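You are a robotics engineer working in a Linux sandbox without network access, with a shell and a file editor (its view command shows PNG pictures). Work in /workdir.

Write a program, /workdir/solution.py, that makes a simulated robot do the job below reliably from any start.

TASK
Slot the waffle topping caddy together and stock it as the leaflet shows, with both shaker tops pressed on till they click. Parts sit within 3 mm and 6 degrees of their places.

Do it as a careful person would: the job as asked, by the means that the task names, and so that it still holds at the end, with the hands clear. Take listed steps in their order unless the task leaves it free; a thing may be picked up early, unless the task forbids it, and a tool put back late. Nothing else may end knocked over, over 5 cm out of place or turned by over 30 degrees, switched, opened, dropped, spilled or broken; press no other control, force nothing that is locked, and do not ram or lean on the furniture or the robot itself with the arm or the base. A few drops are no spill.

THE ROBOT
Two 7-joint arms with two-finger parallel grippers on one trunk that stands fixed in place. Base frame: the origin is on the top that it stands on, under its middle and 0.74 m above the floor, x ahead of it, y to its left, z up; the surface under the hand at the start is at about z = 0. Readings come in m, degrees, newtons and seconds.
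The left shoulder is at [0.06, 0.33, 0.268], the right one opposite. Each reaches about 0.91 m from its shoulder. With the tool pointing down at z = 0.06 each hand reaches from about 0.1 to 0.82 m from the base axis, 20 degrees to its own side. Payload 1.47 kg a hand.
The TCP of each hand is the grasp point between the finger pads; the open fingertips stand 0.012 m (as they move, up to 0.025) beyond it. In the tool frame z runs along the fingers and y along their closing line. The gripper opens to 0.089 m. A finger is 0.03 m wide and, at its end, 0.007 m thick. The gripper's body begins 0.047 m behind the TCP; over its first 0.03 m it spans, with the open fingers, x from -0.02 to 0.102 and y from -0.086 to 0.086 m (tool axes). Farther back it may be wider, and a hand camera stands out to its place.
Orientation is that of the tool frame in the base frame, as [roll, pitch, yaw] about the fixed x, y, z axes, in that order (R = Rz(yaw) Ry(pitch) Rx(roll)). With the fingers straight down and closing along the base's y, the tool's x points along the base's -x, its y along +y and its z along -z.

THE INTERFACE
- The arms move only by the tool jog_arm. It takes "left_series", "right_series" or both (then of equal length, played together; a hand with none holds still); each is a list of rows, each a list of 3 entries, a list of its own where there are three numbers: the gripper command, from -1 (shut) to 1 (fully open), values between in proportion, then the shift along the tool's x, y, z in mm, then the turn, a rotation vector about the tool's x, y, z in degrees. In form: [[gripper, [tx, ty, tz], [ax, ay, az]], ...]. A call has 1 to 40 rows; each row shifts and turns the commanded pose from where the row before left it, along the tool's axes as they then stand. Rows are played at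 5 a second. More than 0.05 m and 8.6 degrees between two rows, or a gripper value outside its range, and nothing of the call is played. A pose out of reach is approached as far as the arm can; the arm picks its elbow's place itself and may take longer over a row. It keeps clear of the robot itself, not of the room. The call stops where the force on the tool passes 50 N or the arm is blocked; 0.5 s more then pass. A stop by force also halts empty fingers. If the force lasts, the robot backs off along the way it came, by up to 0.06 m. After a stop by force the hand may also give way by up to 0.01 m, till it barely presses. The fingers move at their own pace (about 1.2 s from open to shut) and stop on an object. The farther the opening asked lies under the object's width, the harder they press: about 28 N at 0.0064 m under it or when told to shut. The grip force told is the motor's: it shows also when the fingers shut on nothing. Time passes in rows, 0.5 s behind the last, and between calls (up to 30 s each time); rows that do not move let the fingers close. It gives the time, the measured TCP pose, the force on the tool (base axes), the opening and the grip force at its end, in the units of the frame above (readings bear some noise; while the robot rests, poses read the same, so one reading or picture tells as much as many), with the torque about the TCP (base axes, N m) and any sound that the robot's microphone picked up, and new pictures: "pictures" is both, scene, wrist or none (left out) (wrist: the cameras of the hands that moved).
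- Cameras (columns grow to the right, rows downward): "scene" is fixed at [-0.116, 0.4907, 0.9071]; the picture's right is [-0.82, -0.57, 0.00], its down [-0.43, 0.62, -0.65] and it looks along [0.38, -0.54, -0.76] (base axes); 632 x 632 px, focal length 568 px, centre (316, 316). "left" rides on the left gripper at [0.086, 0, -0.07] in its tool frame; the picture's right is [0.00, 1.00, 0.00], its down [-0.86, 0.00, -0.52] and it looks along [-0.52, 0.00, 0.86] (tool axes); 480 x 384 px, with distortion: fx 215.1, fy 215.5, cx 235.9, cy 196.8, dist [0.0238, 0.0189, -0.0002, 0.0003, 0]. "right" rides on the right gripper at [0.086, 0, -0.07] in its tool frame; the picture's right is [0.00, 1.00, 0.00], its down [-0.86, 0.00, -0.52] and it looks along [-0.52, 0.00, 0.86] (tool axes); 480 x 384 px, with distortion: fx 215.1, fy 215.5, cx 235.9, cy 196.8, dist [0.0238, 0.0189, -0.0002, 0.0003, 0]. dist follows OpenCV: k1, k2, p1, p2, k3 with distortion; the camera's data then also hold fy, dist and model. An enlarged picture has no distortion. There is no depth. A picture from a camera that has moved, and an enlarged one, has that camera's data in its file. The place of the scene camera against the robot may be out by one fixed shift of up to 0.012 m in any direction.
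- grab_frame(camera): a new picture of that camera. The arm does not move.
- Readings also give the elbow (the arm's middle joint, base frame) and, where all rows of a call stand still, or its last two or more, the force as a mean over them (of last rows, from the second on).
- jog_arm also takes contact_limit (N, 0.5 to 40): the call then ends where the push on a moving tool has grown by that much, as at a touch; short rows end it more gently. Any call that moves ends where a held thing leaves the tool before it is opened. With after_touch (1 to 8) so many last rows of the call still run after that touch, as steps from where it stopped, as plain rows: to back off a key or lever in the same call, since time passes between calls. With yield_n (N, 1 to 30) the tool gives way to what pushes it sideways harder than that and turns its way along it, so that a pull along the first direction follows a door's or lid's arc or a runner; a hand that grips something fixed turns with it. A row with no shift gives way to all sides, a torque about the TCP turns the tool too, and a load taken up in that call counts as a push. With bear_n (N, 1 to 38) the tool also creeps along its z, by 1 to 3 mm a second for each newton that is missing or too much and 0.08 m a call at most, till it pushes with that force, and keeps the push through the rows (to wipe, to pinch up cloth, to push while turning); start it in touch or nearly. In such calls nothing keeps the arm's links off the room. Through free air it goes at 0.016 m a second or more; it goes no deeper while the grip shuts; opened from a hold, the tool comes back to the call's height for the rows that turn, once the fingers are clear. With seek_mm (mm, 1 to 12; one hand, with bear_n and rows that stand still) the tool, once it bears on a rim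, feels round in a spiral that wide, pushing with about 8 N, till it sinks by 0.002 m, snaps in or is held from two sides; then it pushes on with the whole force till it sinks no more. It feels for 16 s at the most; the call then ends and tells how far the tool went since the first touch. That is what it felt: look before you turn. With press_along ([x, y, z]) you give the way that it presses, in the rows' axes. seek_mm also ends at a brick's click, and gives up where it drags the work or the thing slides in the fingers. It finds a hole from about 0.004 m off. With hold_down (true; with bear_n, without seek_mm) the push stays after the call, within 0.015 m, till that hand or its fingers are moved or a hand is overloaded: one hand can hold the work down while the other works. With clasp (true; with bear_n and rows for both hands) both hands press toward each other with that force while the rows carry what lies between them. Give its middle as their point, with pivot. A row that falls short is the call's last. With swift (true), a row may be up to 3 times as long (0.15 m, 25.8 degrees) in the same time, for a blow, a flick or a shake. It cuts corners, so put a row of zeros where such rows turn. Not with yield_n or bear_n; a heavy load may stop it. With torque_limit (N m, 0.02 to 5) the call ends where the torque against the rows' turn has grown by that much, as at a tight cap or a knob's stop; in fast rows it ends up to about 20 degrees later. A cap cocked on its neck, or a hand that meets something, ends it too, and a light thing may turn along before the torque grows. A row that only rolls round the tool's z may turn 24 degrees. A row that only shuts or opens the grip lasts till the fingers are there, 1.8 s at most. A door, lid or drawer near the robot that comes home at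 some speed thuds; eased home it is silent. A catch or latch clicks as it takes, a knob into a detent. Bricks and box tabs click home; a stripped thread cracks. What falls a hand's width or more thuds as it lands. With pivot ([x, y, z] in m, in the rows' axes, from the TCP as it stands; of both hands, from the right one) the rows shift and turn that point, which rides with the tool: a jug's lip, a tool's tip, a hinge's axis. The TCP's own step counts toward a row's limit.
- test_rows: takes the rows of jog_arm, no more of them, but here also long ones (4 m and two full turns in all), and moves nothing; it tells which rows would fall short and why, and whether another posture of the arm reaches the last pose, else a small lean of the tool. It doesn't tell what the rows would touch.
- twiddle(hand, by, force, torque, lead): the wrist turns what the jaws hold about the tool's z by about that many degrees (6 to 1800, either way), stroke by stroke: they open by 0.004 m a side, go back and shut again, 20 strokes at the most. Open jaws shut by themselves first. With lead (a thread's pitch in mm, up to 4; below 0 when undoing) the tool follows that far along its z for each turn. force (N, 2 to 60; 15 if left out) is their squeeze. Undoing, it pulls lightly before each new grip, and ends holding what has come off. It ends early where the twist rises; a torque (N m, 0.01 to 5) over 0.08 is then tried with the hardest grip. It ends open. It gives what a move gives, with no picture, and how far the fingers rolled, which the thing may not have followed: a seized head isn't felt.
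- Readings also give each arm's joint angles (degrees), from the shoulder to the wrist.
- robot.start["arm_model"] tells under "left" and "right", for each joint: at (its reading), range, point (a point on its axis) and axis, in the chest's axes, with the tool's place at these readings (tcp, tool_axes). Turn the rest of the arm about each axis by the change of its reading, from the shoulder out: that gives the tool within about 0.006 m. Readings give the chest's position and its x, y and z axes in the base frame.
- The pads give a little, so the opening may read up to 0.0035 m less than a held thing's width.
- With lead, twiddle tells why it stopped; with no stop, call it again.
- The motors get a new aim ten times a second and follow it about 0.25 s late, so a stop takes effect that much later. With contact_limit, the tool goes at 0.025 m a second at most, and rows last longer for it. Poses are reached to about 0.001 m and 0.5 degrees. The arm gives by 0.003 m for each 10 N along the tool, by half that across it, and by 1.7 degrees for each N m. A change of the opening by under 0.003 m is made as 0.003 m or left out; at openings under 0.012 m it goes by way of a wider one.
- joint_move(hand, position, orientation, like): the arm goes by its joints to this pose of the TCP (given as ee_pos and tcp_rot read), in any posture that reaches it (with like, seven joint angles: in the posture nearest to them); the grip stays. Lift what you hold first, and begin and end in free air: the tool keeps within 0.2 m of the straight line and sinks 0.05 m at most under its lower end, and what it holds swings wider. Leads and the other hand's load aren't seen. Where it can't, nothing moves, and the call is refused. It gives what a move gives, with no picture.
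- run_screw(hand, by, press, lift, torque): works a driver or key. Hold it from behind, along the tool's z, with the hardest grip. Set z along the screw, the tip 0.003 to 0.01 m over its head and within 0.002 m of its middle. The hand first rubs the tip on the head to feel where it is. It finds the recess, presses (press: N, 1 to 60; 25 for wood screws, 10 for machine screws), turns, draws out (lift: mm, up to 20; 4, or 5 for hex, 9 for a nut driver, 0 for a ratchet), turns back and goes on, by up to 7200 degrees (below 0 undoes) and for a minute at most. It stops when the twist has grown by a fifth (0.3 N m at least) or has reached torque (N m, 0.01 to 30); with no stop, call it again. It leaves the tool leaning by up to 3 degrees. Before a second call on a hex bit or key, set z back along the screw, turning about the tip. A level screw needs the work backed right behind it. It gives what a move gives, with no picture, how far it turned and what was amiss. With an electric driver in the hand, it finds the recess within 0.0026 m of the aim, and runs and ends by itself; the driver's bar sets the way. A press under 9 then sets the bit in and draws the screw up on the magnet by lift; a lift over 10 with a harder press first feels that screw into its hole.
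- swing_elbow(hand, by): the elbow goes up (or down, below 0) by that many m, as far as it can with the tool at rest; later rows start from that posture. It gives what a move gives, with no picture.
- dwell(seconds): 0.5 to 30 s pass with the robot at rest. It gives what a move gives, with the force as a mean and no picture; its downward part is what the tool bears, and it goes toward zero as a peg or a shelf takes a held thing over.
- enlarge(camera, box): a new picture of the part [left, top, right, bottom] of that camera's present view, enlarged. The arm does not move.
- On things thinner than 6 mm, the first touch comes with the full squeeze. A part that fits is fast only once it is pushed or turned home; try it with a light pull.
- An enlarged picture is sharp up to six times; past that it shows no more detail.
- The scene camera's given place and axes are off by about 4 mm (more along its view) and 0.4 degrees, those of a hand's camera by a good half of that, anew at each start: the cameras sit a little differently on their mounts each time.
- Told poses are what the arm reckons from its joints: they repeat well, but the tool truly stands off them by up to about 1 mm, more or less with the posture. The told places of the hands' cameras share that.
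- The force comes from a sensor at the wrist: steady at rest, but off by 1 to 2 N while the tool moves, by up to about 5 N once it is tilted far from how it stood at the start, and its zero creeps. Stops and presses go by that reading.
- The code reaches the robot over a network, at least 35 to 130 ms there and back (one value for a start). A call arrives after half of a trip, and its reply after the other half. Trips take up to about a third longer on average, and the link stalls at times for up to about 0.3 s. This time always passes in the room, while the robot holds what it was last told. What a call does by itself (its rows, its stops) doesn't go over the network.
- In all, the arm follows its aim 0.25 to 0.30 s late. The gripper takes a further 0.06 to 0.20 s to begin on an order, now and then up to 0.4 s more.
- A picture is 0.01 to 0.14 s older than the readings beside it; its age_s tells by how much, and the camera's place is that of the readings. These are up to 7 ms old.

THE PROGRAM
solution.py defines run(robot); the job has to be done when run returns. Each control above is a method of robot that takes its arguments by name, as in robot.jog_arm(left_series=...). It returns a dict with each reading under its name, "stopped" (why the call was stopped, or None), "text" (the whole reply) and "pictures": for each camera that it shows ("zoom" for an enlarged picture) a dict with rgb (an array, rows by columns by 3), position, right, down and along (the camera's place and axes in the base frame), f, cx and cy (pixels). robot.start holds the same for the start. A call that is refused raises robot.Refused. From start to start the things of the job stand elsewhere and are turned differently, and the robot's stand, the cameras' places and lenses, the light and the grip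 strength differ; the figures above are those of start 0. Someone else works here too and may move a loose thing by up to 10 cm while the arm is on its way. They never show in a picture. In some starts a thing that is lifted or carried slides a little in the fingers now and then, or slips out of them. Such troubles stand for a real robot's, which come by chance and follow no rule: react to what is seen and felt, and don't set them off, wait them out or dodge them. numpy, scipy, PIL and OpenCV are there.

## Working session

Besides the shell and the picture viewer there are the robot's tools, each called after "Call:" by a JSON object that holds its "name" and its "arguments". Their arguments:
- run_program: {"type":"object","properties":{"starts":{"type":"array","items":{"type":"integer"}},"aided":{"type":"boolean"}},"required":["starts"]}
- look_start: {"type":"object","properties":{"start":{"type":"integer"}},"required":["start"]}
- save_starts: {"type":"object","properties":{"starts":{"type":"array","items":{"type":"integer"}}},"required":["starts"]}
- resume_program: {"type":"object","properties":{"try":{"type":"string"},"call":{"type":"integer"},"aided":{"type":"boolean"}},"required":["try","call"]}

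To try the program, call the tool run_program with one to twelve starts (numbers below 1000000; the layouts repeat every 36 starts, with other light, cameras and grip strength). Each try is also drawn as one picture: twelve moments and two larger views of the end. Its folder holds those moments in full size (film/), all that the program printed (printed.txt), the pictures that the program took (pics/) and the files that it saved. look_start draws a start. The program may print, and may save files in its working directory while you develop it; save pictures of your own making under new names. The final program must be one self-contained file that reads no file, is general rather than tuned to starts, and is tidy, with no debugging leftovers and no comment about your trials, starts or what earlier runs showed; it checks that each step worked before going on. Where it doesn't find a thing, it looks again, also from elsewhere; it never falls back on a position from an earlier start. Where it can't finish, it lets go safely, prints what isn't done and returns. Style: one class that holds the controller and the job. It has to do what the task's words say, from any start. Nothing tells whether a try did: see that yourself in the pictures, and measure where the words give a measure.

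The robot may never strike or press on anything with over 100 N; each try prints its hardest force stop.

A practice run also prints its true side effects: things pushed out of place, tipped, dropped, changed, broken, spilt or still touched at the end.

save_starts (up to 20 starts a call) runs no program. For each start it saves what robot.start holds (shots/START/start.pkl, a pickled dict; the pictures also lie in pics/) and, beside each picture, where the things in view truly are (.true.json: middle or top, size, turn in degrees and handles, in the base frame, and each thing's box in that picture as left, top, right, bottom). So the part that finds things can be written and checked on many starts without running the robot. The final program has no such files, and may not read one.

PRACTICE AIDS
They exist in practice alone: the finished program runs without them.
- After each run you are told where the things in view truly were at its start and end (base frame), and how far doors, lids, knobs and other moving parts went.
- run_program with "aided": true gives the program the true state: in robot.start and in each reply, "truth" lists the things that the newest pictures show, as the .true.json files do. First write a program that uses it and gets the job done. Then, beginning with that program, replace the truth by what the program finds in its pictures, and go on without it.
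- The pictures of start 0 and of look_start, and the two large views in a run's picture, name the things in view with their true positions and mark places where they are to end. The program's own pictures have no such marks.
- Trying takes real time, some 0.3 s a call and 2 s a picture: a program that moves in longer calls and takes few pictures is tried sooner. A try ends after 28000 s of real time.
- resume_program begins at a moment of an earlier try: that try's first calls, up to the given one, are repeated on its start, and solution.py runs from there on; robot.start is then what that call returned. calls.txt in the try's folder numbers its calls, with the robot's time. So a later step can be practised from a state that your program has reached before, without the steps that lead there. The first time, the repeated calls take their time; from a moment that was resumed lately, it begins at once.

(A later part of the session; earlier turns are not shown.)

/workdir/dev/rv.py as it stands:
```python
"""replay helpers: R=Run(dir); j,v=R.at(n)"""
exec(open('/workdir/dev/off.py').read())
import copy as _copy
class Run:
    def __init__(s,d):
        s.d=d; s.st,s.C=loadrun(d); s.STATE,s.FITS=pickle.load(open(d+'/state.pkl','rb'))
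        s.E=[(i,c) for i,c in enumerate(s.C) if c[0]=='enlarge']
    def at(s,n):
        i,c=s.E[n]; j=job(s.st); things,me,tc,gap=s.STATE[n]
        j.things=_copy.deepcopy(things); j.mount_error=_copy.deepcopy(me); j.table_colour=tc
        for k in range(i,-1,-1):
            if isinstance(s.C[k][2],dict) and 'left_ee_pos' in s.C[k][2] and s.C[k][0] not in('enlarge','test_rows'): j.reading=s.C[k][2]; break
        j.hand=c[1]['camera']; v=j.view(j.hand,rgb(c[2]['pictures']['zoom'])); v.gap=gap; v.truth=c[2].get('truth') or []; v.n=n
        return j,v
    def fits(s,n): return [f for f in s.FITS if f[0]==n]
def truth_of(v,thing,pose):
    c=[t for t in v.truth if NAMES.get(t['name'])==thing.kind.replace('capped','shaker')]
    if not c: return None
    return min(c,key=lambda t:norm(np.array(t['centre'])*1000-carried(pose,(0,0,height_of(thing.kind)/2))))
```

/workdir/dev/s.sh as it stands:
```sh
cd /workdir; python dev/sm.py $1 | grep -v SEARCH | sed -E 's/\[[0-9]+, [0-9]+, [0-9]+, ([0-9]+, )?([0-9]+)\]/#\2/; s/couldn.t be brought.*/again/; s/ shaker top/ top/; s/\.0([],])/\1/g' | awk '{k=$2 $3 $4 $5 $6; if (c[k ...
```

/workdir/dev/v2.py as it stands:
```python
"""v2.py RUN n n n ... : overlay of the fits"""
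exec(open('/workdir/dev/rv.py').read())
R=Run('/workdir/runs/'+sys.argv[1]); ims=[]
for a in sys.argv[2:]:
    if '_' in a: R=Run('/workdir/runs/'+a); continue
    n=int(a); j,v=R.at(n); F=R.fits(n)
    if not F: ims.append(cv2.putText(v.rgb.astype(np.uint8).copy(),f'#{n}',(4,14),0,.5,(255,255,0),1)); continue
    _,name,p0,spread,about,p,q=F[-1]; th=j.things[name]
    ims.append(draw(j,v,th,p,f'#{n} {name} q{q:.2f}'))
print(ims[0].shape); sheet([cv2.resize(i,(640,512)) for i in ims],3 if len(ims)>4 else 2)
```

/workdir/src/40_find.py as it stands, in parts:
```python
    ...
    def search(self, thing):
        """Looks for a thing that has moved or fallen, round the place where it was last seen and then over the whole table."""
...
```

Call:
{"name": "run_program", "arguments": {"starts": [129,137,140,141,142,143,144,145,146,147,148,149], "aided": true}}

```text
start 129: the program ran to its end; ended at 907 s after 620 calls; force stops 0; side effects: none; picture: runs/053_start129/film.png
truly, at the start (base frame, m): cross divider middle [0.359, 0.202, 0.028], turned -106.0 degrees; cross divider middle [0.412, 0.188, 0.028], turned -106.0 degrees; handle board middle [0.465, 0.173, 0.072], turned -106.0 degrees; toppings sign middle [0.069, 0.117, 0.022], turned 160.0 degrees; sugar shaker middle [0.248, -0.461, 0.043], turned 26.0 degrees; cinnamon shaker middle [0.412, 0.007, 0.043], turned 177.0 degrees; strawberry sauce bottle middle [0.498, -0.104, 0.065], turned 100.0 degrees; caramel sauce bottle middle [0.245, -0.547, 0.065], turned 126.0 degrees; sprinkles jar middle [0.418, -0.38, 0.044], turned -81.0 degrees; shaker top middle [0.079, -0.071, 0.009], turned 52.0 degrees; shaker top middle [0.422, -0.299, 0.009], turned -27.0 degrees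; divider rest middle [0.412, 0.188, 0.011], turned -106.0 degrees; leaflet middle [0.599, -0.379, 0.133], turned -94.0 degrees; caddy base middle [0.287, -0.075, 0.024], turned -94.0 degrees
truly, at the end (base frame, m): cross divider middle [0.29, -0.042, 0.031], turned -4.0 degrees; cross divider middle [0.285, -0.108, 0.031], turned -4.0 degrees; handle board middle [0.287, -0.076, 0.075], turned -94.0 degrees; toppings sign middle [0.288, -0.075, 0.15], turned 86.0 degrees; sugar shaker middle [0.26, -0.009, 0.051], turned -128.0 degrees; cinnamon shaker middle [0.252, -0.138, 0.051], turned -21.0 degrees; strawberry sauce bottle middle [0.323, -0.013, 0.073], turned -10.0 degrees; caramel sauce bottle middle [0.313, -0.143, 0.073], turned -148.0 degrees; sprinkles jar middle [0.255, -0.073, 0.052], turned 51.0 degrees; blueberry jar middle [0.318, -0.077, 0.052], turned 61.0 degrees; shaker top middle [0.26, -0.009, 0.092], turned -45.0 degrees; shaker top middle [0.252, -0.138, 0.092], turned 149.0 degrees

start 137: the program ran to its end; ended at 913 s after 641 calls; force stops 0; side effects: none; picture: runs/053_start137/film.png
truly, at the start (base frame, m): cross divider middle [0.195, 0.272, 0.028], turned -114.0 degrees; cross divider middle [0.245, 0.25, 0.028], turned -114.0 degrees; handle board middle [0.295, 0.227, 0.072], turned -114.0 degrees; toppings sign middle [0.145, -0.125, 0.022], turned -98.0 degrees; sugar shaker middle [0.395, -0.212, 0.043], turned 83.0 degrees; cinnamon shaker middle [0.212, -0.528, 0.043], turned -164.0 degrees; strawberry sauce bottle middle [0.048, -0.191, 0.065], turned -110.0 degrees; caramel sauce bottle middle [0.372, -0.316, 0.065], turned 32.0 degrees; sprinkles jar middle [0.279, -0.385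, 0.044], turned -152.0 degrees; blueberry jar middle [0.2, -0.215, 0.044], turned 34.0 degrees; shaker top middle [0.285, -0.295, 0.009], turned 126.0 degrees; shaker top middle [0.443, -0.07, 0.009], turned -135.0 degrees; caddy base middle [0.293, -0.069, 0.024], turned -95.0 degrees; leaflet middle [0.603, -0.376, 0.133], turned -95.0 degrees; divider rest middle [0.245, 0.25, 0.011], turned -114.0 degrees
truly, at the end (base frame, m): cross divider middle [0.296, -0.036, 0.031], turned 175.0 degrees; cross divider middle [0.29, -0.101, 0.031], turned 175.0 degrees; handle board middle [0.293, -0.068, 0.075], turned -95.0 degrees; toppings sign middle [0.294, -0.069, 0.15], turned -95.0 degrees; sugar shaker middle [0.268, -0.001, 0.051], turned -72.0 degrees; cinnamon shaker middle [0.258, -0.13, 0.051], turned 70.0 degrees; strawberry sauce bottle middle [0.33, -0.007, 0.073], turned -158.0 degrees; caramel sauce bottle middle [0.319, -0.136, 0.073], turned -34.0 degrees; sprinkles jar middle [0.262, -0.066, 0.052], turned 24.0 degrees; blueberry jar middle [0.326, -0.072, 0.052], turned 120.0 degrees; shaker top middle [0.258, -0.13, 0.092], turned -72.0 degrees; shaker top middle [0.268, -0.001, 0.092], turned -20.0 degrees

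start 140: the program ran to its end; ended at 932 s after 622 calls; force stops 0; side effects: none; picture: runs/053_start140/film.png
truly, at the start (base frame, m): cross divider middle [0.231, 0.248, 0.028], turned -57.0 degrees; cross divider middle [0.277, 0.278, 0.028], turned -57.0 degrees; handle board middle [0.323, 0.308, 0.072], turned -57.0 degrees; toppings sign middle [0.479, 0.259, 0.022], turned 129.0 degrees; sugar shaker middle [0.37, -0.501, 0.043], turned 19.0 degrees; cinnamon shaker middle [0.212, -0.261, 0.043], turned 36.0 degrees; strawberry sauce bottle middle [0.395, -0.257, 0.065], turned -108.0 degrees; caramel sauce bottle middle [0.5, 0.008, 0.065], turned -83.0 degrees; sprinkles jar middle [0.242, -0.475, 0.044], turned -120.0 degrees; blueberry jar middle [0.173, -0.126, 0.044], turned -134.0 degrees; shaker top middle [0.414, 0.01, 0.009], turned -72.0 degrees; shaker top middle [0.505, -0.438, 0.009], turned -44.0 degrees; caddy base middle [0.292, -0.043, 0.024], turned -84.0 degrees; divider rest middle [0.277, 0.278, 0.011], turned -57.0 degrees; leaflet middle [0.652, -0.288, 0.133], turned -84.0 degrees
truly, at the end (base frame, m): cross divider middle [0.29, -0.01, 0.031], turned 6.0 degrees; cross divider middle [0.297, -0.075, 0.031], turned -174.0 degrees; handle board middle [0.294, -0.043, 0.075], turned -84.0 degrees; toppings sign middle [0.294, -0.043, 0.15], turned 96.0 degrees; sugar shaker middle [0.257, 0.018, 0.051], turned -123.0 degrees; cinnamon shaker middle [0.268, -0.11, 0.051], turned -123.0 degrees; strawberry sauce bottle middle [0.319, 0.025, 0.073], turned -118.0 degrees; caramel sauce bottle middle [0.331, -0.104, 0.073], turned -75.0 degrees; sprinkles jar middle [0.262, -0.045, 0.052],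 turned 126.0 degrees; blueberry jar middle [0.324, -0.04, 0.052], turned 39.0 degrees; shaker top middle [0.257, 0.018, 0.092], turned 143.0 degrees; shaker top middle [0.268, -0.11, 0.092], turned -167.0 degrees

start 141: the program ran to its end; ended at 865 s after 591 calls; force stops 0; side effects: none; picture: runs/053_start141/film.png
truly, at the start (base frame, m): cross divider middle [0.213, 0.214, 0.028], turned -56.0 degrees; cross divider middle [0.259, 0.245, 0.028], turned -56.0 degrees; handle board middle [0.304, 0.276, 0.072], turned -56.0 degrees; toppings sign middle [0.174, -0.041, 0.022], turned -47.0 degrees; sugar shaker middle [0.443, 0.062, 0.043], turned -75.0 degrees; cinnamon shaker middle [0.27, -0.193, 0.043], turned -99.0 degrees; strawberry sauce bottle middle [0.461, -0.34, 0.065], turned -19.0 degrees; caramel sauce bottle middle [0.416, -0.098, 0.065], turned 42.0 degrees; sprinkles jar middle [0.473, -0.436, 0.044], turned 82.0 degrees; blueberry jar middle [0.434, -0.204, 0.044], turned 166.0 degrees; shaker top middle [0.36, -0.277, 0.009], turned 111.0 degrees; shaker top middle [0.241, -0.389, 0.009], turned 75.0 degrees; caddy base middle [0.288, 0.001, 0.024], turned -83.0 degrees; divider rest middle [0.259, 0.245, 0.011], turned -56.0 degrees; leaflet middle [0.653, -0.237, 0.133], turned -83.0 degrees
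truly, at the end (base frame, m): cross divider middle [0.286, 0.034, 0.031], turned 6.0 degrees; cross divider middle [0.293, -0.031, 0.031], turned -174.0 degrees; handle board middle [0.289, 0.0, 0.075], turned -84.0 degrees; toppings sign middle [0.289, 0.002, 0.15], turned 96.0 degrees; sugar shaker middle [0.251, 0.064, 0.051], turned 66.0 degrees; cinnamon shaker middle [0.266, -0.065, 0.051], turned 162.0 degrees; strawberry sauce bottle middle [0.312, 0.069, 0.073], turned 47.0 degrees; caramel sauce bottle middle [0.328, -0.06, 0.073], turned 63.0 degrees; sprinkles jar middle [0.258, -0.003, 0.052], turned -48.0 degrees; blueberry jar middle [0.321, 0.004, 0.052], turned -158.0 degrees; shaker top middle [0.251, 0.064, 0.092], turned -106.0 degrees; shaker top middle [0.266, -0.065, 0.092], turned -84.0 degrees

start 142: the program ran to its end; ended at 874 s after 619 calls; force stops 0; side effects: none; picture: runs/053_start142/film.png
truly, at the start (base frame, m): cross divider middle [0.232, -0.169, 0.028], turned -119.0 degrees; handle board middle [0.28, -0.195, 0.072], turned -119.0 degrees; toppings sign middle [0.167, -0.457, 0.022], turned -27.0 degrees; sugar shaker middle [0.391, -0.591, 0.043], turned 44.0 degrees; cinnamon shaker middle [0.504, -0.348, 0.043], turned -159.0 degrees; strawberry sauce bottle middle [0.477, -0.428, 0.065], turned -70.0 degrees; caramel sauce bottle middle [0.189, -0.551, 0.065], turned -114.0 degrees; sprinkles jar middle [0.441, -0.846, 0.044], turned 93.0 degrees; blueberry jar middle [0.411, -0.674, 0.044], turned 48.0 degrees; shaker top middle [0.192, -0.38, 0.009], turned -10.0 degrees; shaker top middle [0.269, -0.687, 0.009], turned -128.0 degrees; scrap tray middle [0.38, 0.158, 0.015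], turned -86.0 degrees; divider rest middle [0.232, -0.169, 0.011], turned -119.0 degrees
truly, at the end (base frame, m): cross divider middle [0.309, -0.381, 0.031], turned -176.0 degrees; cross divider middle [0.314, -0.446, 0.031], turned -176.0 degrees; handle board middle [0.312, -0.414, 0.075], turned 94.0 degrees; toppings sign middle [0.311, -0.414, 0.15], turned -85.0 degrees; sugar shaker middle [0.275, -0.351, 0.051], turned -87.0 degrees; cinnamon shaker middle [0.285, -0.482, 0.051], turned 25.0 degrees; strawberry sauce bottle middle [0.338, -0.346, 0.073], turned -125.0 degrees; caramel sauce bottle middle [0.347, -0.476, 0.073], turned 41.0 degrees; sprinkles jar middle [0.28, -0.415, 0.052], turned -22.0 degrees; blueberry jar middle [0.343, -0.412, 0.052], turned 128.0 degrees; shaker top middle [0.285, -0.482, 0.092], turned -140.0 degrees; shaker top middle [0.275, -0.351, 0.092], turned 87.0 degrees

start 143: the program ran to its end; ended at 928 s after 635 calls; force stops 0; side effects: none; picture: runs/053_start143/film.png
truly, at the start (base frame, m): cross divider middle [0.295, 0.256, 0.028], turned -61.0 degrees; cross divider middle [0.344, 0.282, 0.028], turned -61.0 degrees; handle board middle [0.392, 0.309, 0.072], turned -61.0 degrees; toppings sign middle [0.159, 0.059, 0.022], turned 126.0 degrees; sugar shaker middle [0.403, 0.088, 0.043], turned 166.0 degrees; cinnamon shaker middle [0.166, -0.025, 0.043], turned 11.0 degrees; strawberry sauce bottle middle [0.273, -0.271, 0.065], turned 63.0 degrees; caramel sauce bottle middle [0.296, -0.142, 0.065], turned -64.0 degrees; sprinkles jar middle [0.414, -0.323, 0.044], turned 169.0 degrees; blueberry jar middle [0.051, -0.212, 0.044], turned 171.0 degrees; shaker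 top middle [0.39, -0.167, 0.009], turned -9.0 degrees; shaker top middle [0.105, -0.127, 0.009], turned 47.0 degrees; leaflet middle [0.589, -0.256, 0.133], turned -96.0 degrees; caddy base middle [0.285, 0.043, 0.024], turned -95.0 degrees; divider rest middle [0.344, 0.282, 0.011], turned -61.0 degrees
truly, at the end (base frame, m): cross divider middle [0.288, 0.077, 0.031], turned -6.0 degrees; cross divider middle [0.282, 0.012, 0.031], turned -5.0 degrees; handle board middle [0.285, 0.044, 0.075], turned -96.0 degrees; toppings sign middle [0.286, 0.044, 0.15], turned 85.0 degrees; sugar shaker middle [0.262, 0.113, 0.051], turned -19.0 degrees; cinnamon shaker middle [0.247, -0.018, 0.051], turned -159.0 degrees; strawberry sauce bottle middle [0.323, 0.106, 0.073], turned 133.0 degrees; caramel sauce bottle middle [0.311, -0.024, 0.073], turned 22.0 degrees; sprinkles jar middle [0.255, 0.048, 0.052], turned -41.0 degrees; blueberry jar middle [0.317, 0.041, 0.052], turned 120.0 degrees; shaker top middle [0.262, 0.113, 0.092], turned 106.0 degrees; shaker top middle [0.247, -0.018, 0.092], turned -63.0 degrees

start 144: the program ran to its end; ended at 874 s after 647 calls; force stops 0; side effects: none; picture: runs/053_start144/film.png
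truly, at the start (base frame, m): cross divider middle [0.408, 0.213, 0.028], turned -67.0 degrees; cross divider middle [0.459, 0.235, 0.028], turned -67.0 degrees; handle board middle [0.509, 0.256, 0.072], turned -67.0 degrees; toppings sign middle [0.221, 0.202, 0.022], turned 80.0 degrees; sugar shaker middle [0.411, -0.317, 0.043], turned -29.0 degrees; cinnamon shaker middle [0.344, -0.169, 0.043], turned 159.0 degrees; strawberry sauce bottle middle [0.142, -0.195, 0.065], turned 1.0 degrees; caramel sauce bottle middle [0.3, -0.275, 0.065], turned -114.0 degrees; sprinkles jar middle [0.201, -0.283, 0.044], turned -165.0 degrees; blueberry jar middle [0.161, -0.016, 0.044], turned -93.0 degrees; shaker top middle [0.409, 0.058, 0.009], turned -13.0 degrees; shaker top middle [0.432, -0.14, 0.009], turned 33.0 degrees; caddy base middle [0.289, 0.014, 0.024], turned -93.0 degrees; thumb nut middle [0.276, 0.626, 0.008], turned -93.0 degrees; portion wheel middle [0.332, 0.733, 0.026], turned -93.0 degrees; leaflet middle [0.6, -0.309, 0.133], turned -94.0 degrees
truly, at the end (base frame, m): cross divider middle [0.292, 0.046, 0.031], turned -4.0 degrees; cross divider middle [0.288, -0.019, 0.031], turned -4.0 degrees; handle board middle [0.29, 0.013, 0.075], turned -93.0 degrees; toppings sign middle [0.29, 0.014, 0.15], turned 87.0 degrees; sugar shaker middle [0.262, 0.082, 0.051], turned 102.0 degrees; cinnamon shaker middle [0.256, -0.048, 0.051], turned -69.0 degrees; strawberry sauce bottle middle [0.325, 0.077, 0.073], turned -18.0 degrees; caramel sauce bottle middle [0.317, -0.052, 0.073], turned -150.0 degrees; sprinkles jar middle [0.26, 0.016, 0.052], turned -2.0 degrees; blueberry jar middle [0.321, 0.011, 0.052], turned -51.0 degrees; shaker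 top middle [0.256, -0.048, 0.092], turned 134.0 degrees; shaker top middle [0.262, 0.082, 0.092], turned 152.0 degrees

start 145: the program ran to its end; ended at 902 s after 628 calls; force stops 0; side effects: none; picture: runs/053_start145/film.png
truly, at the start (base frame, m): handle board middle [0.256, -0.021, 0.072], turned -87.0 degrees; toppings sign middle [0.447, -0.266, 0.022], turned 27.0 degrees; sugar shaker middle [0.53, -0.72, 0.043], turned -23.0 degrees; cinnamon shaker middle [0.39, -0.465, 0.043], turned -96.0 degrees; strawberry sauce bottle middle [0.286, -0.694, 0.065], turned -106.0 degrees; caramel sauce bottle middle [0.415, -0.54, 0.065], turned 41.0 degrees; sprinkles jar middle [0.318, -0.787, 0.044], turned 149.0 degrees; blueberry jar middle [0.492, -0.611, 0.044], turned -77.0 degrees; shaker top middle [0.081, -0.539, 0.009], turned -113.0 degrees; shaker top middle [0.065, -0.426, 0.009], turned 146.0 degrees; divider rest middle [0.201, -0.024, 0.011], turned -87.0 degrees; scrap tray middle [0.367, 0.258, 0.015], turned -84.0 degrees; caddy base middle [0.316, -0.316, 0.024], turned -84.0 degrees
truly, at the end (base frame, m): cross divider middle [0.313, -0.283, 0.031], turned -174.0 degrees; cross divider middle [0.32, -0.348, 0.031], turned -174.0 degrees; handle board middle [0.317, -0.316, 0.075], turned 96.0 degrees; toppings sign middle [0.317, -0.315, 0.15], turned -84.0 degrees; sugar shaker middle [0.279, -0.255, 0.051], turned -32.0 degrees; cinnamon shaker middle [0.292, -0.384, 0.051], turned 149.0 degrees; strawberry sauce bottle middle [0.341, -0.247, 0.073], turned -40.0 degrees; caramel sauce bottle middle [0.354, -0.378, 0.073], turned 123.0 degrees; sprinkles jar middle [0.286, -0.32, 0.052], turned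 36.0 degrees; blueberry jar middle [0.348, -0.313, 0.052], turned -27.0 degrees; shaker top middle [0.292, -0.384, 0.092], turned -167.0 degrees; shaker top middle [0.279, -0.255, 0.092], turned 42.0 degrees

start 146: the program ran to its end; ended at 1024 s after 722 calls; force stops 0; side effects: none; picture: runs/053_start146/film.png
truly, at the start (base frame, m): cross divider middle [0.258, 0.465, 0.028], turned -73.0 degrees; cross divider middle [0.311, 0.481, 0.028], turned -73.0 degrees; handle board middle [0.364, 0.497, 0.072], turned -73.0 degrees; toppings sign middle [0.508, 0.397, 0.022], turned -130.0 degrees; sugar shaker middle [0.086, -0.063, 0.043], turned 97.0 degrees; cinnamon shaker middle [0.484, 0.256, 0.043], turned 34.0 degrees; caramel sauce bottle middle [0.087, -0.22, 0.065], turned -145.0 degrees; sprinkles jar middle [0.322, -0.002, 0.044], turned -140.0 degrees; blueberry jar middle [0.384, -0.206, 0.044], turned -90.0 degrees; shaker top middle [0.385, 0.136, 0.009], turned -131.0 degrees; shaker top middle [0.336, -0.093, 0.009], turned 31.0 degrees; divider rest middle [0.311, 0.481, 0.011], turned -73.0 degrees; leaflet middle [0.578, -0.101, 0.133], turned -94.0 degrees; caddy base middle [0.266, 0.203, 0.024], turned -94.0 degrees; scrap tray middle [0.419, 0.758, 0.015], turned -94.0 degrees
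truly, at the end (base frame, m): cross divider middle [0.269, 0.236, 0.031], turned 176.0 degrees; cross divider middle [0.264, 0.172, 0.031], turned 176.0 degrees; handle board middle [0.266, 0.205, 0.075], turned 86.0 degrees; toppings sign middle [0.266, 0.204, 0.15], turned 86.0 degrees; sugar shaker middle [0.241, 0.272, 0.051], turned -43.0 degrees; cinnamon shaker middle [0.232, 0.143, 0.051], turned -134.0 degrees; strawberry sauce bottle middle [0.302, 0.266, 0.073], turned -127.0 degrees; caramel sauce bottle middle [0.293, 0.137, 0.073], turned 152.0 degrees; sprinkles jar middle [0.234, 0.206, 0.052], turned -16.0 degrees; blueberry jar middle [0.298, 0.202, 0.052], turned -126.0 degrees; shaker top middle [0.241, 0.272, 0.092], turned 1.0 degrees; shaker top middle [0.232, 0.143, 0.092], turned 162.0 degrees

start 147: the program ran to its end; ended at 431 s after 228 calls; force stops 0; side effects: none; picture: runs/053_start147/film.png
truly, at the start (base frame, m): cross divider middle [0.215, 0.431, 0.028], turned -108.0 degrees; cross divider middle [0.267, 0.414, 0.028], turned -108.0 degrees; handle board middle [0.32, 0.397, 0.072], turned -108.0 degrees; toppings sign middle [0.148, 0.12, 0.022], turned -90.0 degrees; sugar shaker middle [0.421, 0.076, 0.043], turned 172.0 degrees; cinnamon shaker middle [0.201, -0.152, 0.043], turned 118.0 degrees; strawberry sauce bottle middle [0.392, -0.106, 0.065], turned -84.0 degrees; caramel sauce bottle middle [0.434, -0.353, 0.065], turned -47.0 degrees; sprinkles jar middle [0.428, -0.193, 0.044], turned 29.0 degrees; blueberry jar middle [0.411, 0.182, 0.044], turned 155.0 degrees; shaker top middle [0.056, -0.09, 0.009], turned 167.0 degrees; shaker top middle [0.322, -0.244, 0.009],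 turned -91.0 degrees; leaflet middle [0.599, -0.188, 0.133], turned -92.0 degrees; scrap tray middle [0.398, 0.663, 0.015], turned -92.0 degrees; caddy base middle [0.273, 0.101, 0.024], turned -92.0 degrees; divider rest middle [0.267, 0.414, 0.011], turned -108.0 degrees
truly, at the end (base frame, m): cross divider middle [0.275, 0.133, 0.031], turned 179.0 degrees; cross divider middle [0.267, 0.333, 0.024], turned -102.0 degrees; handle board middle [0.32, 0.397, 0.072], turned -107.0 degrees; toppings sign middle [0.148, 0.12, 0.022], turned -90.0 degrees; sugar shaker middle [0.421, 0.076, 0.043], turned 172.0 degrees; cinnamon shaker middle [0.201, -0.152, 0.043], turned 118.0 degrees; strawberry sauce bottle middle [0.392, -0.106, 0.065], turned -84.0 degrees; caramel sauce bottle middle [0.434, -0.353, 0.065], turned -47.0 degrees; sprinkles jar middle [0.428, -0.193, 0.044], turned 29.0 degrees; blueberry jar middle [0.411, 0.182, 0.044], turned 155.0 degrees; shaker top middle [0.056, -0.09, 0.009], turned 167.0 degrees; shaker top middle [0.322, -0.244, 0.009], turned -91.0 degrees
Stopped, as all attempts with the second divider failed. Not done: second divider, board, blueberry jar, strawberry bottle, caramel bottle, sprinkles jar, sugar shaker, cinnamon shaker, first shaker top, second shaker top, sign.

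start 148: the program ran to its end; ended at 864 s after 605 calls; force stops 0; side effects: none; picture: runs/053_start148/film.png
truly, at the start (base frame, m): cross divider middle [0.34, 0.315, 0.028], turned -74.0 degrees; cross divider middle [0.393, 0.33, 0.028], turned -74.0 degrees; handle board middle [0.446, 0.346, 0.072], turned -74.0 degrees; toppings sign middle [0.192, 0.214, 0.022], turned -112.0 degrees; sugar shaker middle [0.379, -0.165, 0.043], turned 22.0 degrees; cinnamon shaker middle [0.182, -0.182, 0.043], turned 112.0 degrees; strawberry sauce bottle middle [0.377, -0.248, 0.065], turned 157.0 degrees; caramel sauce bottle middle [0.368, -0.35, 0.065], turned 50.0 degrees; sprinkles jar middle [0.28, -0.268, 0.044], turned -106.0 degrees; blueberry jar middle [0.496, 0.072, 0.044], turned -18.0 degrees; shaker top middle [0.261, -0.168, 0.009], turned 105.0 degrees; shaker top middle [0.103, -0.157, 0.009], turned -91.0 degrees; divider rest middle [0.393, 0.33, 0.011], turned -74.0 degrees; caddy base middle [0.301, 0.024, 0.024], turned -91.0 degrees; scrap tray middle [0.425, 0.586, 0.015], turned -91.0 degrees; leaflet middle [0.628, -0.264, 0.133], turned -91.0 degrees
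truly, at the end (base frame, m): cross divider middle [0.303, 0.057, 0.031], turned -1.0 degrees; cross divider middle [0.301, -0.008, 0.031], turned -1.0 degrees; handle board middle [0.302, 0.024, 0.075], turned -91.0 degrees; toppings sign middle [0.302, 0.025, 0.15], turned -92.0 degrees; sugar shaker middle [0.273, 0.09, 0.051], turned 141.0 degrees; cinnamon shaker middle [0.269, -0.041, 0.051], turned 6.0 degrees; strawberry sauce bottle middle [0.335, 0.089, 0.073], turned 96.0 degrees; caramel sauce bottle middle [0.332, -0.042, 0.073], turned 79.0 degrees; sprinkles jar middle [0.27, 0.025, 0.052], turned 58.0 degrees; blueberry jar middle [0.333, 0.023, 0.052], turned -6.0 degrees; shaker top middle [0.269, -0.041, 0.092], turned 29.0 degrees; shaker top middle [0.273, 0.09, 0.092], turned 58.0 degrees

start 149: the program ran to its end; ended at 872 s after 591 calls; force stops 0; side effects: none; picture: runs/053_start149/film.png
truly, at the start (base frame, m): cross divider middle [0.434, 0.118, 0.028], turned -46.0 degrees; cross divider middle [0.473, 0.156, 0.028], turned -46.0 degrees; handle board middle [0.512, 0.195, 0.072], turned -46.0 degrees; toppings sign middle [0.112, -0.071, 0.022], turned -46.0 degrees; sugar shaker middle [0.093, -0.193, 0.043], turned -101.0 degrees; cinnamon shaker middle [0.19, -0.487, 0.043], turned -89.0 degrees; strawberry sauce bottle middle [0.498, -0.467, 0.065], turned 25.0 degrees; caramel sauce bottle middle [0.448, -0.065, 0.065], turned 5.0 degrees; sprinkles jar middle [0.269, -0.404, 0.044], turned 77.0 degrees; blueberry jar middle [0.498, -0.227, 0.044], turned -84.0 degrees; shaker top middle [0.41, -0.248, 0.009], turned -46.0 degrees; shaker top middle [0.322, -0.3, 0.009], turned 91.0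 degrees; caddy base middle [0.31, -0.103, 0.024], turned -85.0 degrees; divider rest middle [0.473, 0.156, 0.011], turned -46.0 degrees; leaflet middle [0.668, -0.351, 0.133], turned -85.0 degrees
truly, at the end (base frame, m): cross divider middle [0.307, -0.071, 0.031], turned -175.0 degrees; cross divider middle [0.314, -0.136, 0.031], turned 5.0 degrees; handle board middle [0.311, -0.104, 0.075], turned -85.0 degrees; toppings sign middle [0.311, -0.102, 0.15], turned 95.0 degrees; sugar shaker middle [0.274, -0.04, 0.051], turned 55.0 degrees; cinnamon shaker middle [0.286, -0.17, 0.051], turned 141.0 degrees; strawberry sauce bottle middle [0.336, -0.035, 0.073], turned 89.0 degrees; caramel sauce bottle middle [0.348, -0.165, 0.073], turned -6.0 degrees; sprinkles jar middle [0.278, -0.107, 0.052], turned -115.0 degrees; blueberry jar middle [0.342, -0.1, 0.052], turned 146.0 degrees; shaker top middle [0.286, -0.17, 0.092], turned 138.0 degrees; shaker top middle [0.274, -0.04, 0.092], turned -114.0 degrees
```

```bash
cd /workdir; bash dev/s.sh 053 | grep -v EXAMINE | cut -c1-160 | head -60; python dev/st.py 053 | tail -16
```

```text
== 053_start129 done 14 taps 1 897 s ['1581']
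   cros -0.6,0.7 z8 | cros 0.6,0.3 z8 | hand 1,0.1 z8 | topp -0.1,1.0 z128 | suga 1,-0.2 z8 | cinn 0.3,0.8 z8 | stra 0.6,0.3 z8 | cara 1,-0.6 z8 | spri 0.2,-0.8
== 053_start137 done 14 taps 0 903 s ['1582']
   523 TROUBLE the sprinkles jar has moved
   cros -0.6,0.1 z8 | cros -0.4,-0.2 z8 | hand -1,-0.1 z8 | topp -0.1,1.0 z128 | suga -0.6,0.5 z8 | cinn -1.2,1.7 z8 | stra 0,0.2 z8 | cara -0.5,0.4 z8 | spri -
== 053_start140 done 14 taps 0 922 s ['1634']
   cros 0.4,0.4 z8 | cros 0.7,0.5 z8 | hand 1.1,0.9 z8 | topp 1.1,0.9 z128 | suga 1.6,1.8 z8 | cinn 0,-0.7 z8 | stra 1.1,1.6 z8 | cara 0.6,0.0 z8 | spri -0.3,0.
== 053_start141 done 14 taps 0 854 s ['1492']
   cros -0.6,1.0 z8 | cros -0.3,0.1 z8 | hand 1,-0.1 z8 | topp -1,0.1 z128 | suga -2.2,1.3 z8!! | cinn -2.3,0.4 z8 | stra 0.3,-0.2 z8 | cara 0.3,-0.0 z8 | spri 
== 053_start142 done 14 taps 1 866 s ['1553']
   128 CAL left False [0, 0, 0] [0, 0, 0]
   128 FREE second top
   175 FREE sign
   747 TROUBLE the second top has moved
   cros 0.4,0.2 z8 | cros 0.6,0.7 z8 | hand 1.1,0.9 z8 | topp 1,-0.1 z128 | suga 0.6,-0.3 z8 | cinn 2,0.6 z8 | stra 0,0.3 z8 | cara 0.4,0.2 z8 | spri -0.2,0.2 z
== 053_start143 done 14 taps 3 917 s ['1623']
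   554 TROUBLE the sprinkles jar has moved
   cros -0.6,0.1 z8 | cros -0.4,-0.2 z8 | hand 0,0.0 z8 | topp -0.1,1.0 z128 | suga -1.7,2.4 z8!! | cinn 0.1,-1.2 z8 | stra -0.1,1.2 z8 | cara 0.5,0.5 z8 | spri
== 053_start144 done 14 taps 3 864 s ['1549']
   cros 0.4,-0.2 z8 | cros 0.6,0.3 z8 | hand 1,0.1 z8 | topp 0,0.0 z128 | suga -0.9,-1.4 z8 | cinn -0.8,1.7 z8 | stra -0.3,-0.8 z8 | cara -1,0.2 z8 | spri 0.1,1
== 053_start145 done 14 taps 3 892 s ['1601']
   121 CAL left False [0, 0, 0] [0, 0, 0]
   121 FREE first top
   706 TROUBLE the right hand missed the first top
   cros -0.6,0.5 z8 | cros -0.3,0.6 z8 | hand 0.1,1.0 z8 | topp -0.9,1.1 z128 | suga 0.5,0.9 z8 | cinn 0.1,0.3 z8 | stra -1,0.8 z8 | cara 0.6,0.0 z8 | spri 0.8,
== 053_start146 done 14 taps 3 1014 s ['1802']
   398 TROUBLE the blueberry jar has moved
   585 TROUBLE the caramel bottle has slid in the left hand
   cros 0.4,0.8 z8 | cros -0.4,0.2 z8 | hand -1,-0.1 z8 | topp 0,0.0 z128 | suga -1.1,1.6 z8 | cinn -1.8,1.6 z8!! | stra 0.6,0.3 z8 | cara -0,0.3 z8 | spri 0.2,
== 053_start147 done 1 taps 0 420 s ['733']
   276 TROUBLE the second divider slipped out of the left hand
   320 FREE second divider
   320 FREE-DRAG second divider [0, 0]
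   320 TROUBLE the second divider again
   328 FREE second divider
   328 FREE-DRAG second divider [0, 0]
   328 TROUBLE the second divider again
   336 FREE second divider
   336 FREE-DRAG second divider [0, 0]
   336 TROUBLE the second divider again
   343 FREE second divider
   343 FREE-DRAG second divider [0, 0]
   343 TROUBLE the second divider again
   352 FREE second divider
   352 FREE-DRAG second divider [0, 0]
   352 TROUBLE the second divider again
   PRINT Stopped, as all attempts with the second divider failed. Not done: second divider, board, blueberry jar, strawberry bottle, 
== 053_start148 done 14 taps 0 855 s ['1487']
   cros -0.5,0.4 z8 | cros -0.5,-0.4 z8 | hand 0,0.0 z8 | topp -1,-0.0 z128 | suga -0.5,1.2 z8 | cinn 0.6,-0.6 z8 | stra -0.6,0.6 z8 | cara 0.5,-0.2 z8 | spri -
== 053_start149 done 14 taps 0 862 s ['1522']
   cros 0.4,-0.2 z8 | cros 0.7,1.1 z8 | hand 1.1,0.9 z8 | topp -0.9,1.1 z128 | suga -0.9,0.9 z8 | cinn -0.3,1.6 z8 | stra -0.5,0.5 z8 | cara 0.1,1.2 z8 | spri 1
toppings [-0.26  0.32] [0.64 0.51] [1.  1.  1.1 1.6]
sugar [-0.41  0.43] [0.96 0.9 ] [1.7 1.8 1.9 2.2]
cinnamon [-0.33  0.44] [1.03 0.92] [1.9 2.  2.1 2.2]
strawberry [-0.1   0.08] [0.6 0.6] [0.9 1.  1.2 1.3]
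caramel [0.08 0.06] [0.62 0.57] [1.  1.2 1.2 1.4]
sprinkles [-0.01 -0.17] [0.63 0.81] [1.2 1.3 1.4 1.5]
blueberry [0.3  0.28] [0.46 0.69] [0.8 0.9 1.  2. ]
11 runs; end - seen std [0.43 0.52]
2.2 053_start143 sugar [-1.2, 1.8] seen [-0.6, 1.7]
2.2 053_start141 cinnamon [-1.9, 1.0] seen [-1.8, 0.8]
2.1 053_start146 cinnamon [-1.5, 1.4] seen [-1.5, 1.4]
2.0 053_start144 cinnamon [-1.4, 1.4] seen [-1.0, 1.2]
2.0 053_start137 blueberry [0.6, 1.9] seen [-0.1, 1.0]
1.7 053_start140 sugar [1.0, 1.3] seen [1.2, 1.6]
1.6 053_start149 toppings [-1.5, 0.6] seen [0.0, 0.0]
1.5 053_start142 cinnamon [1.5, 0.1] seen [1.5, 0.9]
```

```bash
cd /workdir; awk '/DONE first divider/{f=1} f' runs/053_start147/log.txt | cut -c1-200 | head -40
```

```text
250 DONE first divider
260 CHOOSE second divider ('left', 4.9, 180, 'grasp', 0, [273.0, 69.0]) [269.0, 414.0]
260  #54 l see second divider q0.88 d [0.3, -2.1, 0.0] [0.0, 0.0, 0.2] err [0.0, 0.4, 0.0] 0.6
262  #55 l see second divider q0.88 d [0.0, 0.1, 0.0] [0.0, 0.0, 0.0] err [-0.0, 0.4, 0.0] 0.6
274   LOW True [45, 45, 51, 67, 72, 72, 72, 62, 69, 101, 101, 101, 87, 72, 72, 72, 72, 78, 78, 78, 78, 72, 72, 60]
276   move {} [] [0.2, 0.1, -0.1] 124.4 stopped in row 10 (left hand): the held thing left the tool; the commanded pose is now the measured one
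PRINT Trying again, as the second divider slipped out of the left hand.
276 TROUBLE RuntimeError: the second divider slipped out of the left hand
280 SEARCH second divider
311 EXAMINE second divider [61, 62, 63, 64, 65] 5 0.57 slant 90 [267.0, 334.0, 24.0] err [-0.5, -0.6, 0.3] -0.2 TILT 90
317  #66 l see base q0.89 d [0.4, 0.0, 0.0] [0.0, 0.0, 0.0] err [0.6, -0.2, -0.0] 0.7
320  #67 l see board q0.54 d [-1.2, -2.8, 0.0] [0.0, 0.0, 0.4] err [0.2, -0.7, -0.0] -0.2
320 FREE second divider
320 CHOOSE second divider None [245.0, 339.0]
320 CHOOSE second divider None [245.0, 339.0]
320 FREE-DRAG second divider [0.0, 0.0]
PRINT Trying again, as the second divider couldn't be brought to its place in one go.
320 TROUBLE RuntimeError: the second divider couldn't be brought to its place in one go
328 FREE second divider
328 CHOOSE second divider None [245.0, 339.0]
328 CHOOSE second divider None [245.0, 339.0]
328 FREE-DRAG second divider [0.0, 0.0]
PRINT Trying again, as the second divider couldn't be brought to its place in one go.
328 TROUBLE RuntimeError: the second divider couldn't be brought to its place in one go
336 FREE second divider
336 CHOOSE second divider None [245.0, 339.0]
336 CHOOSE second divider None [245.0, 339.0]
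336 FREE-DRAG second divider [0.0, 0.0]
PRINT Trying again, as the second divider couldn't be brought to its place in one go.
336 TROUBLE RuntimeError: the second divider couldn't be brought to its place in one go
343 FREE second divider
343 CHOOSE second divider None [245.0, 339.0]
343 CHOOSE second divider None [245.0, 339.0]
343 FREE-DRAG second divider [0.0, 0.0]
PRINT Trying again, as the second divider couldn't be brought to its place in one go.
343 TROUBLE RuntimeError: the second divider couldn't be brought to its place in one go
352 FREE second divider
352 CHOOSE second divider None [245.0, 339.0]
352 CHOOSE second divider None [245.0, 339.0]
352 FREE-DRAG second divider [0.0, 0.0]
```

```bash
cd /workdir; python dev/v2.py 053_start147 56 61 63 65; cat dev/t29.py
```

```text
(384, 480, 3)
"""offline: options for the last examined fallen part of runs"""
exec(open('/workdir/dev/rv.py').read())
import time
for d in sys.argv[1:]:
    R=Run('/workdir/runs/'+d); j,v=R.at(max(R.STATE)); EX,j.bare_table=pickle.load(open(R.d+'/ex.pkl','rb'))
    for ex in (next(e for e in EX if e[1]==EX[-1][1] and e[3]>.2),EX[-1]):
        th=j.things[ex[1]]; th.pose=j.grounded(th.kind,ex[4]); th.lost=False
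        for step in range(4):
            t=time.time(); print(d,th.name,middle_of(th.kind,th.pose).round(),'slant',round(slant(th.pose)),'top dir',round(bearing(th.pose[:,2])),end=' ')
            for A in j.attitudes(th):
                S=j.free_spots(th,A); O=j.options(th,S,HANDS); print((len(S),len(O),O and (O[0].hand,O[0].index,round(O[0].cost))),end=' ')
                if O: break
            print(round(time.time()-t),'s')
            if not O or not fallen(O[0].goal): break
            th.pose=O[0].goal
```

View /workdir/tmp/a.png

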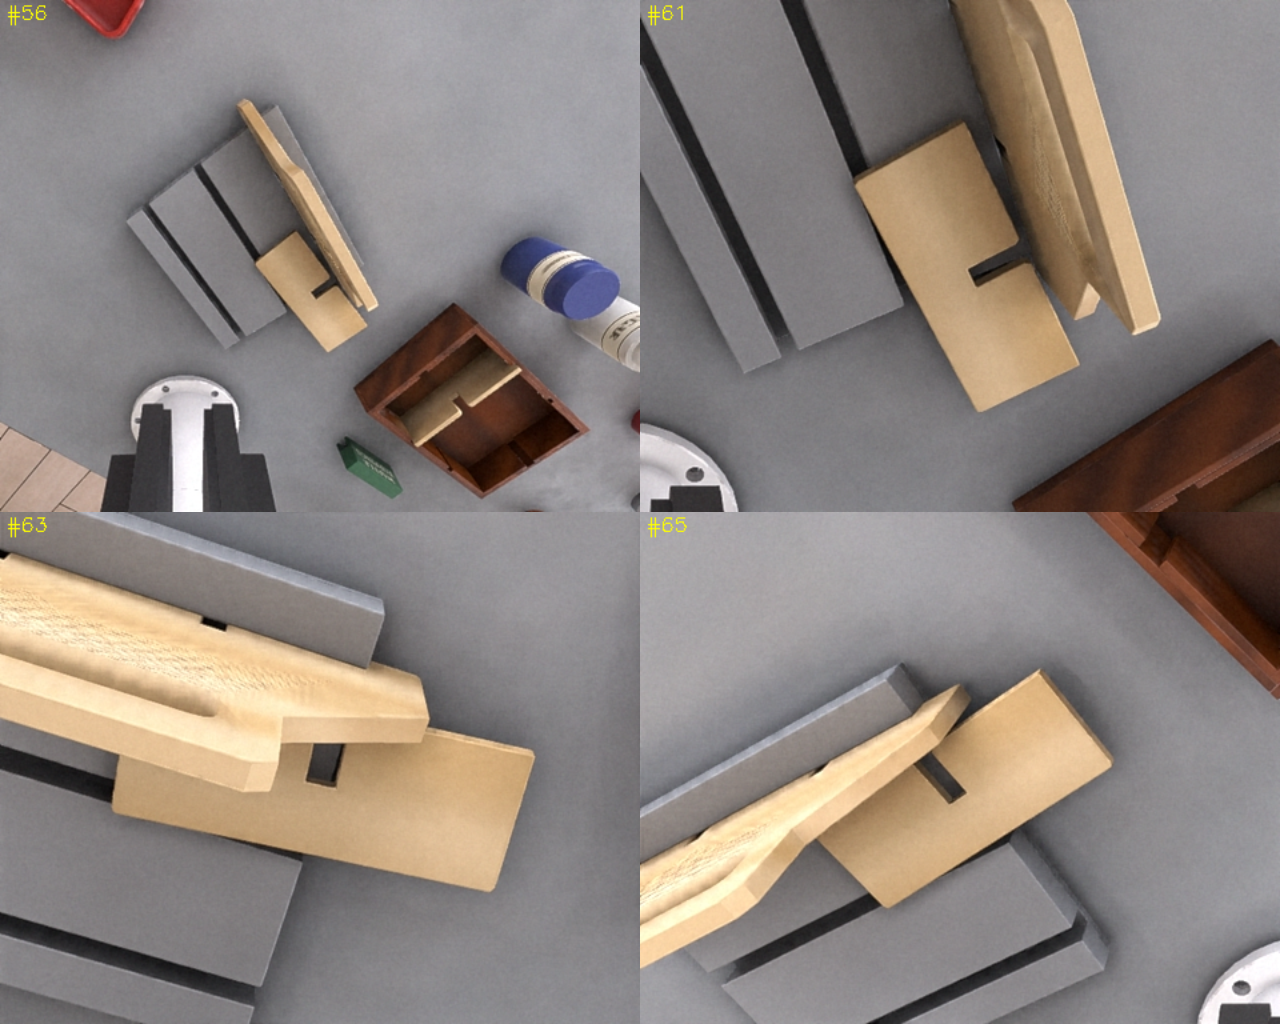

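```bash
cd /workdir; cat > /tmp/sh.py <<'E'
import glob,re,numpy as np
np.set_printoptions(precision=2,suppress=True,linewidth=200)
rows=[]
for f in sorted(glob.glob('/workdir/runs/05[23]*/log.txt')+glob.glob('/workdir/runs/03[89]*/log.txt')):
    L=open(f).read().split('\n')
    for top,sh in (('first shaker top','sugar shaker'),('second shaker top','cinnamon shaker')):
        def d(l): return eval(re.search(r' d (\[.*?\])',l).group(1))[:2]
        try:
            i=next(i for i,l in enumerate(L) if 'DONE '+sh in l); a=d(L[i-1])
            k=next(i for i,l in enumerate(L) if 'DONE '+top in l)
            b=d(next(l for l in L[i:] if 'see '+sh in l))
            c=d(next(l for l in L[k::-1] if 'see '+top in l))
            e=d(next(l for l in L[k:] if 'see '+sh in l))
            F=eval(re.search(r'\] (\[.*?\])',L[k-1]).group(1)); hand=next(l for l in L[k:] if 'see '+sh in l).split()[2]
            rows.append(a+b+c+e+F+[hand=='l'])
        except Exception as x: pass
A=np.array(rows); print(len(A))
for i,n in enumerate(('placed','at sight','top on','pressed')): print(n,A[:,2*i:2*i+2].mean(0),A[:,2*i:2*i+2].std(0))
for i,n in ((0,'sight-placed'),(1,'top-sight'),(2,'pressed-top')): D=A[:,2*i+2:2*i+4]-A[:,2*i:2*i+2]; print(n,D.mean(0),D.std(0))
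D=A[:,6:8]-A[:,2:4]; print('pressed-sight',D.mean(0),D.std(0))
for h in (0,1):
    m=A[:,-1]==h; print(h,m.sum(),'F',A[m,8:11].mean(0),A[m,8:11].std(0),'shift',(A[m,6:8]-A[m,4:6]).mean(0),(A[m,6:8]-A[m,4:6]).std(0),'end',A[m,6:8].mean(0),A[m,6:8].std(0))
print(np.corrcoef(np.c_[A[:,6:8]-A[:,4:6],A[:,8:11]].T))
E
python /tmp/sh.py; grep -A1 "bear_n" runs/053_start14[136]/log.txt | grep bear | cut -c10-120 | head -30
```

```text
87
placed [-0.16 -0.21] [0.55 0.48]
at sight [-0.29 -0.27] [0.58 0.56]
top on [-1.34 -0.35] [0.55 0.62]
pressed [-0.7  -0.47] [0.6  0.82]
sight-placed [-0.12 -0.06] [0.16 0.3 ]
top-sight [-1.06 -0.07] [0.36 0.49]
pressed-top [ 0.64 -0.13] [0.4  0.63]
pressed-sight [-0.41 -0.2 ] [0.3  0.79]
0 60 F [-3.27 -4.28 23.  ] [1.58 2.45 5.27] shift [ 0.57 -0.36] [0.4  0.56] end [-0.75 -0.77] [0.57 0.73]
1 27 F [-2.74  4.18 20.53] [0.98 1.22 5.64] shift [0.8  0.38] [0.35 0.47] end [-0.57  0.2 ] [0.63 0.59]
[[ 1.    0.17  0.4   0.22 -0.3 ]
 [ 0.17  1.   -0.09  0.73 -0.21]
 [ 0.4  -0.09  1.   -0.04 -0.27]
 [ 0.22  0.73 -0.04  1.   -0.25]
 [-0.3  -0.21 -0.27 -0.25  1.  ]]
start141/log.txt:742   move {'bear_n': 10} [] [-1.1, -2.5, 10.3] 125.4 
start141/log.txt:744   move {'bear_n': 16} [] [-2.4, -3.5, 16.3] 125.5 
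start141/log.txt:745   move {'bear_n': 22} [] [-1.7, -5.2, 22.2] 125.6 
start141/log.txt:747   move {'bear_n': 28} ['heard: snap'] [-3.6, -6.3, 27.4] 124.5 
start141/log.txt:804   move {'bear_n': 10} [] [-1.5, -2.6, 8.8] 125.5 
start141/log.txt:806   move {'bear_n': 16} [] [-2.1, -3.8, 14.6] 125.4 
start141/log.txt:807   move {'bear_n': 22} ['heard: snap'] [-4.0, -5.1, 22.0] 124.6 
start143/log.txt:788   move {'bear_n': 10} [] [-1.2, -2.2, 9.3] 125.7 
start143/log.txt:790   move {'bear_n': 16} [] [-1.5, -3.6, 15.7] 125.6 
start143/log.txt:792   move {'bear_n': 22} [] [-2.3, -5.0, 21.1] 125.6 
start143/log.txt:793   move {'bear_n': 28} ['heard: snap'] [-2.7, -6.3, 28.1] 125.0 
start143/log.txt:863   move {'bear_n': 10} [] [-1.6, 2.1, 10.1] 125.7 
start143/log.txt:865   move {'bear_n': 16} ['heard: snap'] [-2.5, 2.9, 16.0] 124.6 
start146/log.txt:896   move {'bear_n': 10} [] [-0.5, -2.4, 9.2] 125.8 
start146/log.txt:898   move {'bear_n': 16} ['heard: snap'] [-1.0, -3.8, 15.1] 125.2 
start146/log.txt:955   move {'bear_n': 10} [] [-0.8, -2.7, 10.2] 126.1 
start146/log.txt:956   move {'bear_n': 16} [] [-0.6, -4.3, 16.8] 126.0 
start146/log.txt:958   move {'bear_n': 22} ['heard: snap'] [-1.9, -5.4, 22.1] 125.4 
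```

```bash
cd /workdir; for r in 036 037 038 039 052 053; do echo $r $(ls -d runs/${r}_* | wc -l); grep -H "TROUBLE.*\(slipped\|slid\|askew\)" runs/${r}_*/log.txt | sed -E 's/runs.//; s/.log.txt:/ /; s/TROUBLE RuntimeError://' | head -14; done; grep -H "slipped\|slid" runs/027_*/printed.txt; cat dev/x8.py; cat dev/t27.py | head -40
```

```text
036 4
036_start48 1131  the board slipped out of the left hand
036_start48 1186  the board slipped out of the left hand
036_start48 1255  the board slipped out of the left hand
036_start48 1500  the board slipped out of the left hand
036_start49 254  the sign slipped out of the left hand
037 4
038 12
038_start101 407  the strawberry bottle sits askew in the left hand
038_start103 813  the sign has slid in the right hand
038_start93 274  the second divider slipped out of the left hand
038_start93 562  the second divider slipped out of the right hand
038_start97 578  the sugar shaker sits askew in the right hand
039 10
039_start104 484  the caramel bottle has slid in the right hand
039_start104 756  the first shaker top slipped out of the right hand
039_start108 631  the cinnamon shaker slipped out of the right hand
039_start111 547  the sprinkles jar has slid in the right hand
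039_start112 393  the blueberry jar slipped out of the left hand
052 12
052_start130 280  the first divider slipped out of the right hand
052_start130 527  the board slipped out of the left hand
052_start130 700  the strawberry bottle has slid in the left hand
052_start137 1134  the sugar shaker sits askew in the right hand
052_start139 653  the cinnamon shaker has slid in the left hand
053 12
053_start146 585  the caramel bottle has slid in the left hand
053_start147 276  the second divider slipped out of the left hand
runs/027_start80/printed.txt:Trying again, as the sugar shaker slipped out of the left hand.
runs/027_start82/printed.txt:Trying again, as the first divider slipped out of the left hand.
class Drop(Dev):
    """practice drops by opening the fingers; then the normal recovery"""
    todo=[]
    def carry(self,hand,pose):
        th=self.load[hand]
        if th.name not in self.todo: return super().carry(hand,pose)
        self.todo.remove(th.name); rng=self.rng
        way=self.low_way(hand,pose) if apart(pose,self.aim[hand])>40 else None
        if not way or not self.reaches(hand,way): way=self.way_to(hand,pose)
        P=subdivided([self.aim[hand],*way],35); tip=th.kind!='board' and rng.random()<TIP
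        if tip:
            pr=self.prisms((th.name,)); k=int(np.argmax([min(self.separation(p[None,:3,3],pr)[0].min(),110)-p[2,3]/3 for p in P]))
            p=at_height(P[k],max(P[k][2,3],110)); tilts=[p@turn(s*35,0,0) for s in(1,-1)]
            t=max(tilts,key=lambda t:self.clearance(carried(t,self.envelope(hand)),pr))
            if self.clearance(carried(t,self.envelope(hand)),pr)>5 and self.reaches(hand,P[1:k+1]+[p,t]): self.go(hand,P[1:k+1]+[p,t],36)
            else: self.go(hand,P[1:k+1]+[p],36)
            self.load[hand]=None; self.set_fingers(hand,80)
        else:
            rows=self.rows(hand,way,35); k=int(len(rows)-rng.uniform(1,7)) if rng.random()<.9 else int(len(rows)*rng.uniform(.05,1))
            rows=rows[:k+2]
            for r in rows[-3:]: r[0]=min(2*(GRIPS[th.kind][0]+22)/89-1,1)
            if len(rows)>40: self.robot.jog_arm(**{hand+'_series':rows[:-40]})
            b=self.tool(hand); self.reading=self.robot.jog_arm(**{hand+'_series':rows[-40:]})
            self.aim[hand]=self.tool(hand); self.opening[hand]=GRIPS[th.kind][0]+22; self.load[hand]=None; th.pose=self.tool(hand)@inverse(b)@th.pose
        th.lost=True; raise RuntimeError(f'DROPPED {th.name} tip={tip}')
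    def make_room(self):
        super().make_room()
        self.rng=np.random.default_rng(SEED+int(abs(self.robot.start['right_ee_pos'][1])*1e4)+int(self.robot.start['pictures']['scene']['f']*100))
        self.todo=[STEPS[self.rng.choice(g)] for g in GROUPS]
SEED=4; TIP=0.25; GROUPS=[[0,1,2,3,4],[5,6,7,8],[9,10,11]]
Dev=Drop
exec(open('/workdir/dev/rv.py').read())
ims=[]
def dr(im,cam,f,c):
    im=im.astype(np.uint8).copy()
    for x in (-200,-150,-100,-50,0):
        P=np.array([(x,0,z) for z in range(0,900,100)]); s=carried(inverse(cam),P); ok=s[:,2]>20
        px=(f*s[ok,:2]/s[ok,2:]+c)
        cv2.polylines(im,[px.round().astype(np.int32)],False,(255,0,0) if x==0 else (0,200,0),1)
        for p in px: cv2.circle(im,tuple(int(v) for v in p),2,(255,255,0),-1)
    return cv2.resize(im,(640,512))
for d,n in (('042_start121',4),('042_start121',291),('042_start125',3)):
    R=Run('/workdir/runs/'+d); j,v=R.at(n); ims.append(dr(v.rgb,v.told,v.f,v.centre))
for d in ('042_start121','042_start122','042_start125'):
    R=Run('/workdir/runs/'+d); p=R.st['pictures']['scene']; print(p['position']); ims.append(dr(p['rgb'],j.camera_pose(p),p['f'],np.array([p['cx'],p['cy']])))
sheet(ims,3)
```

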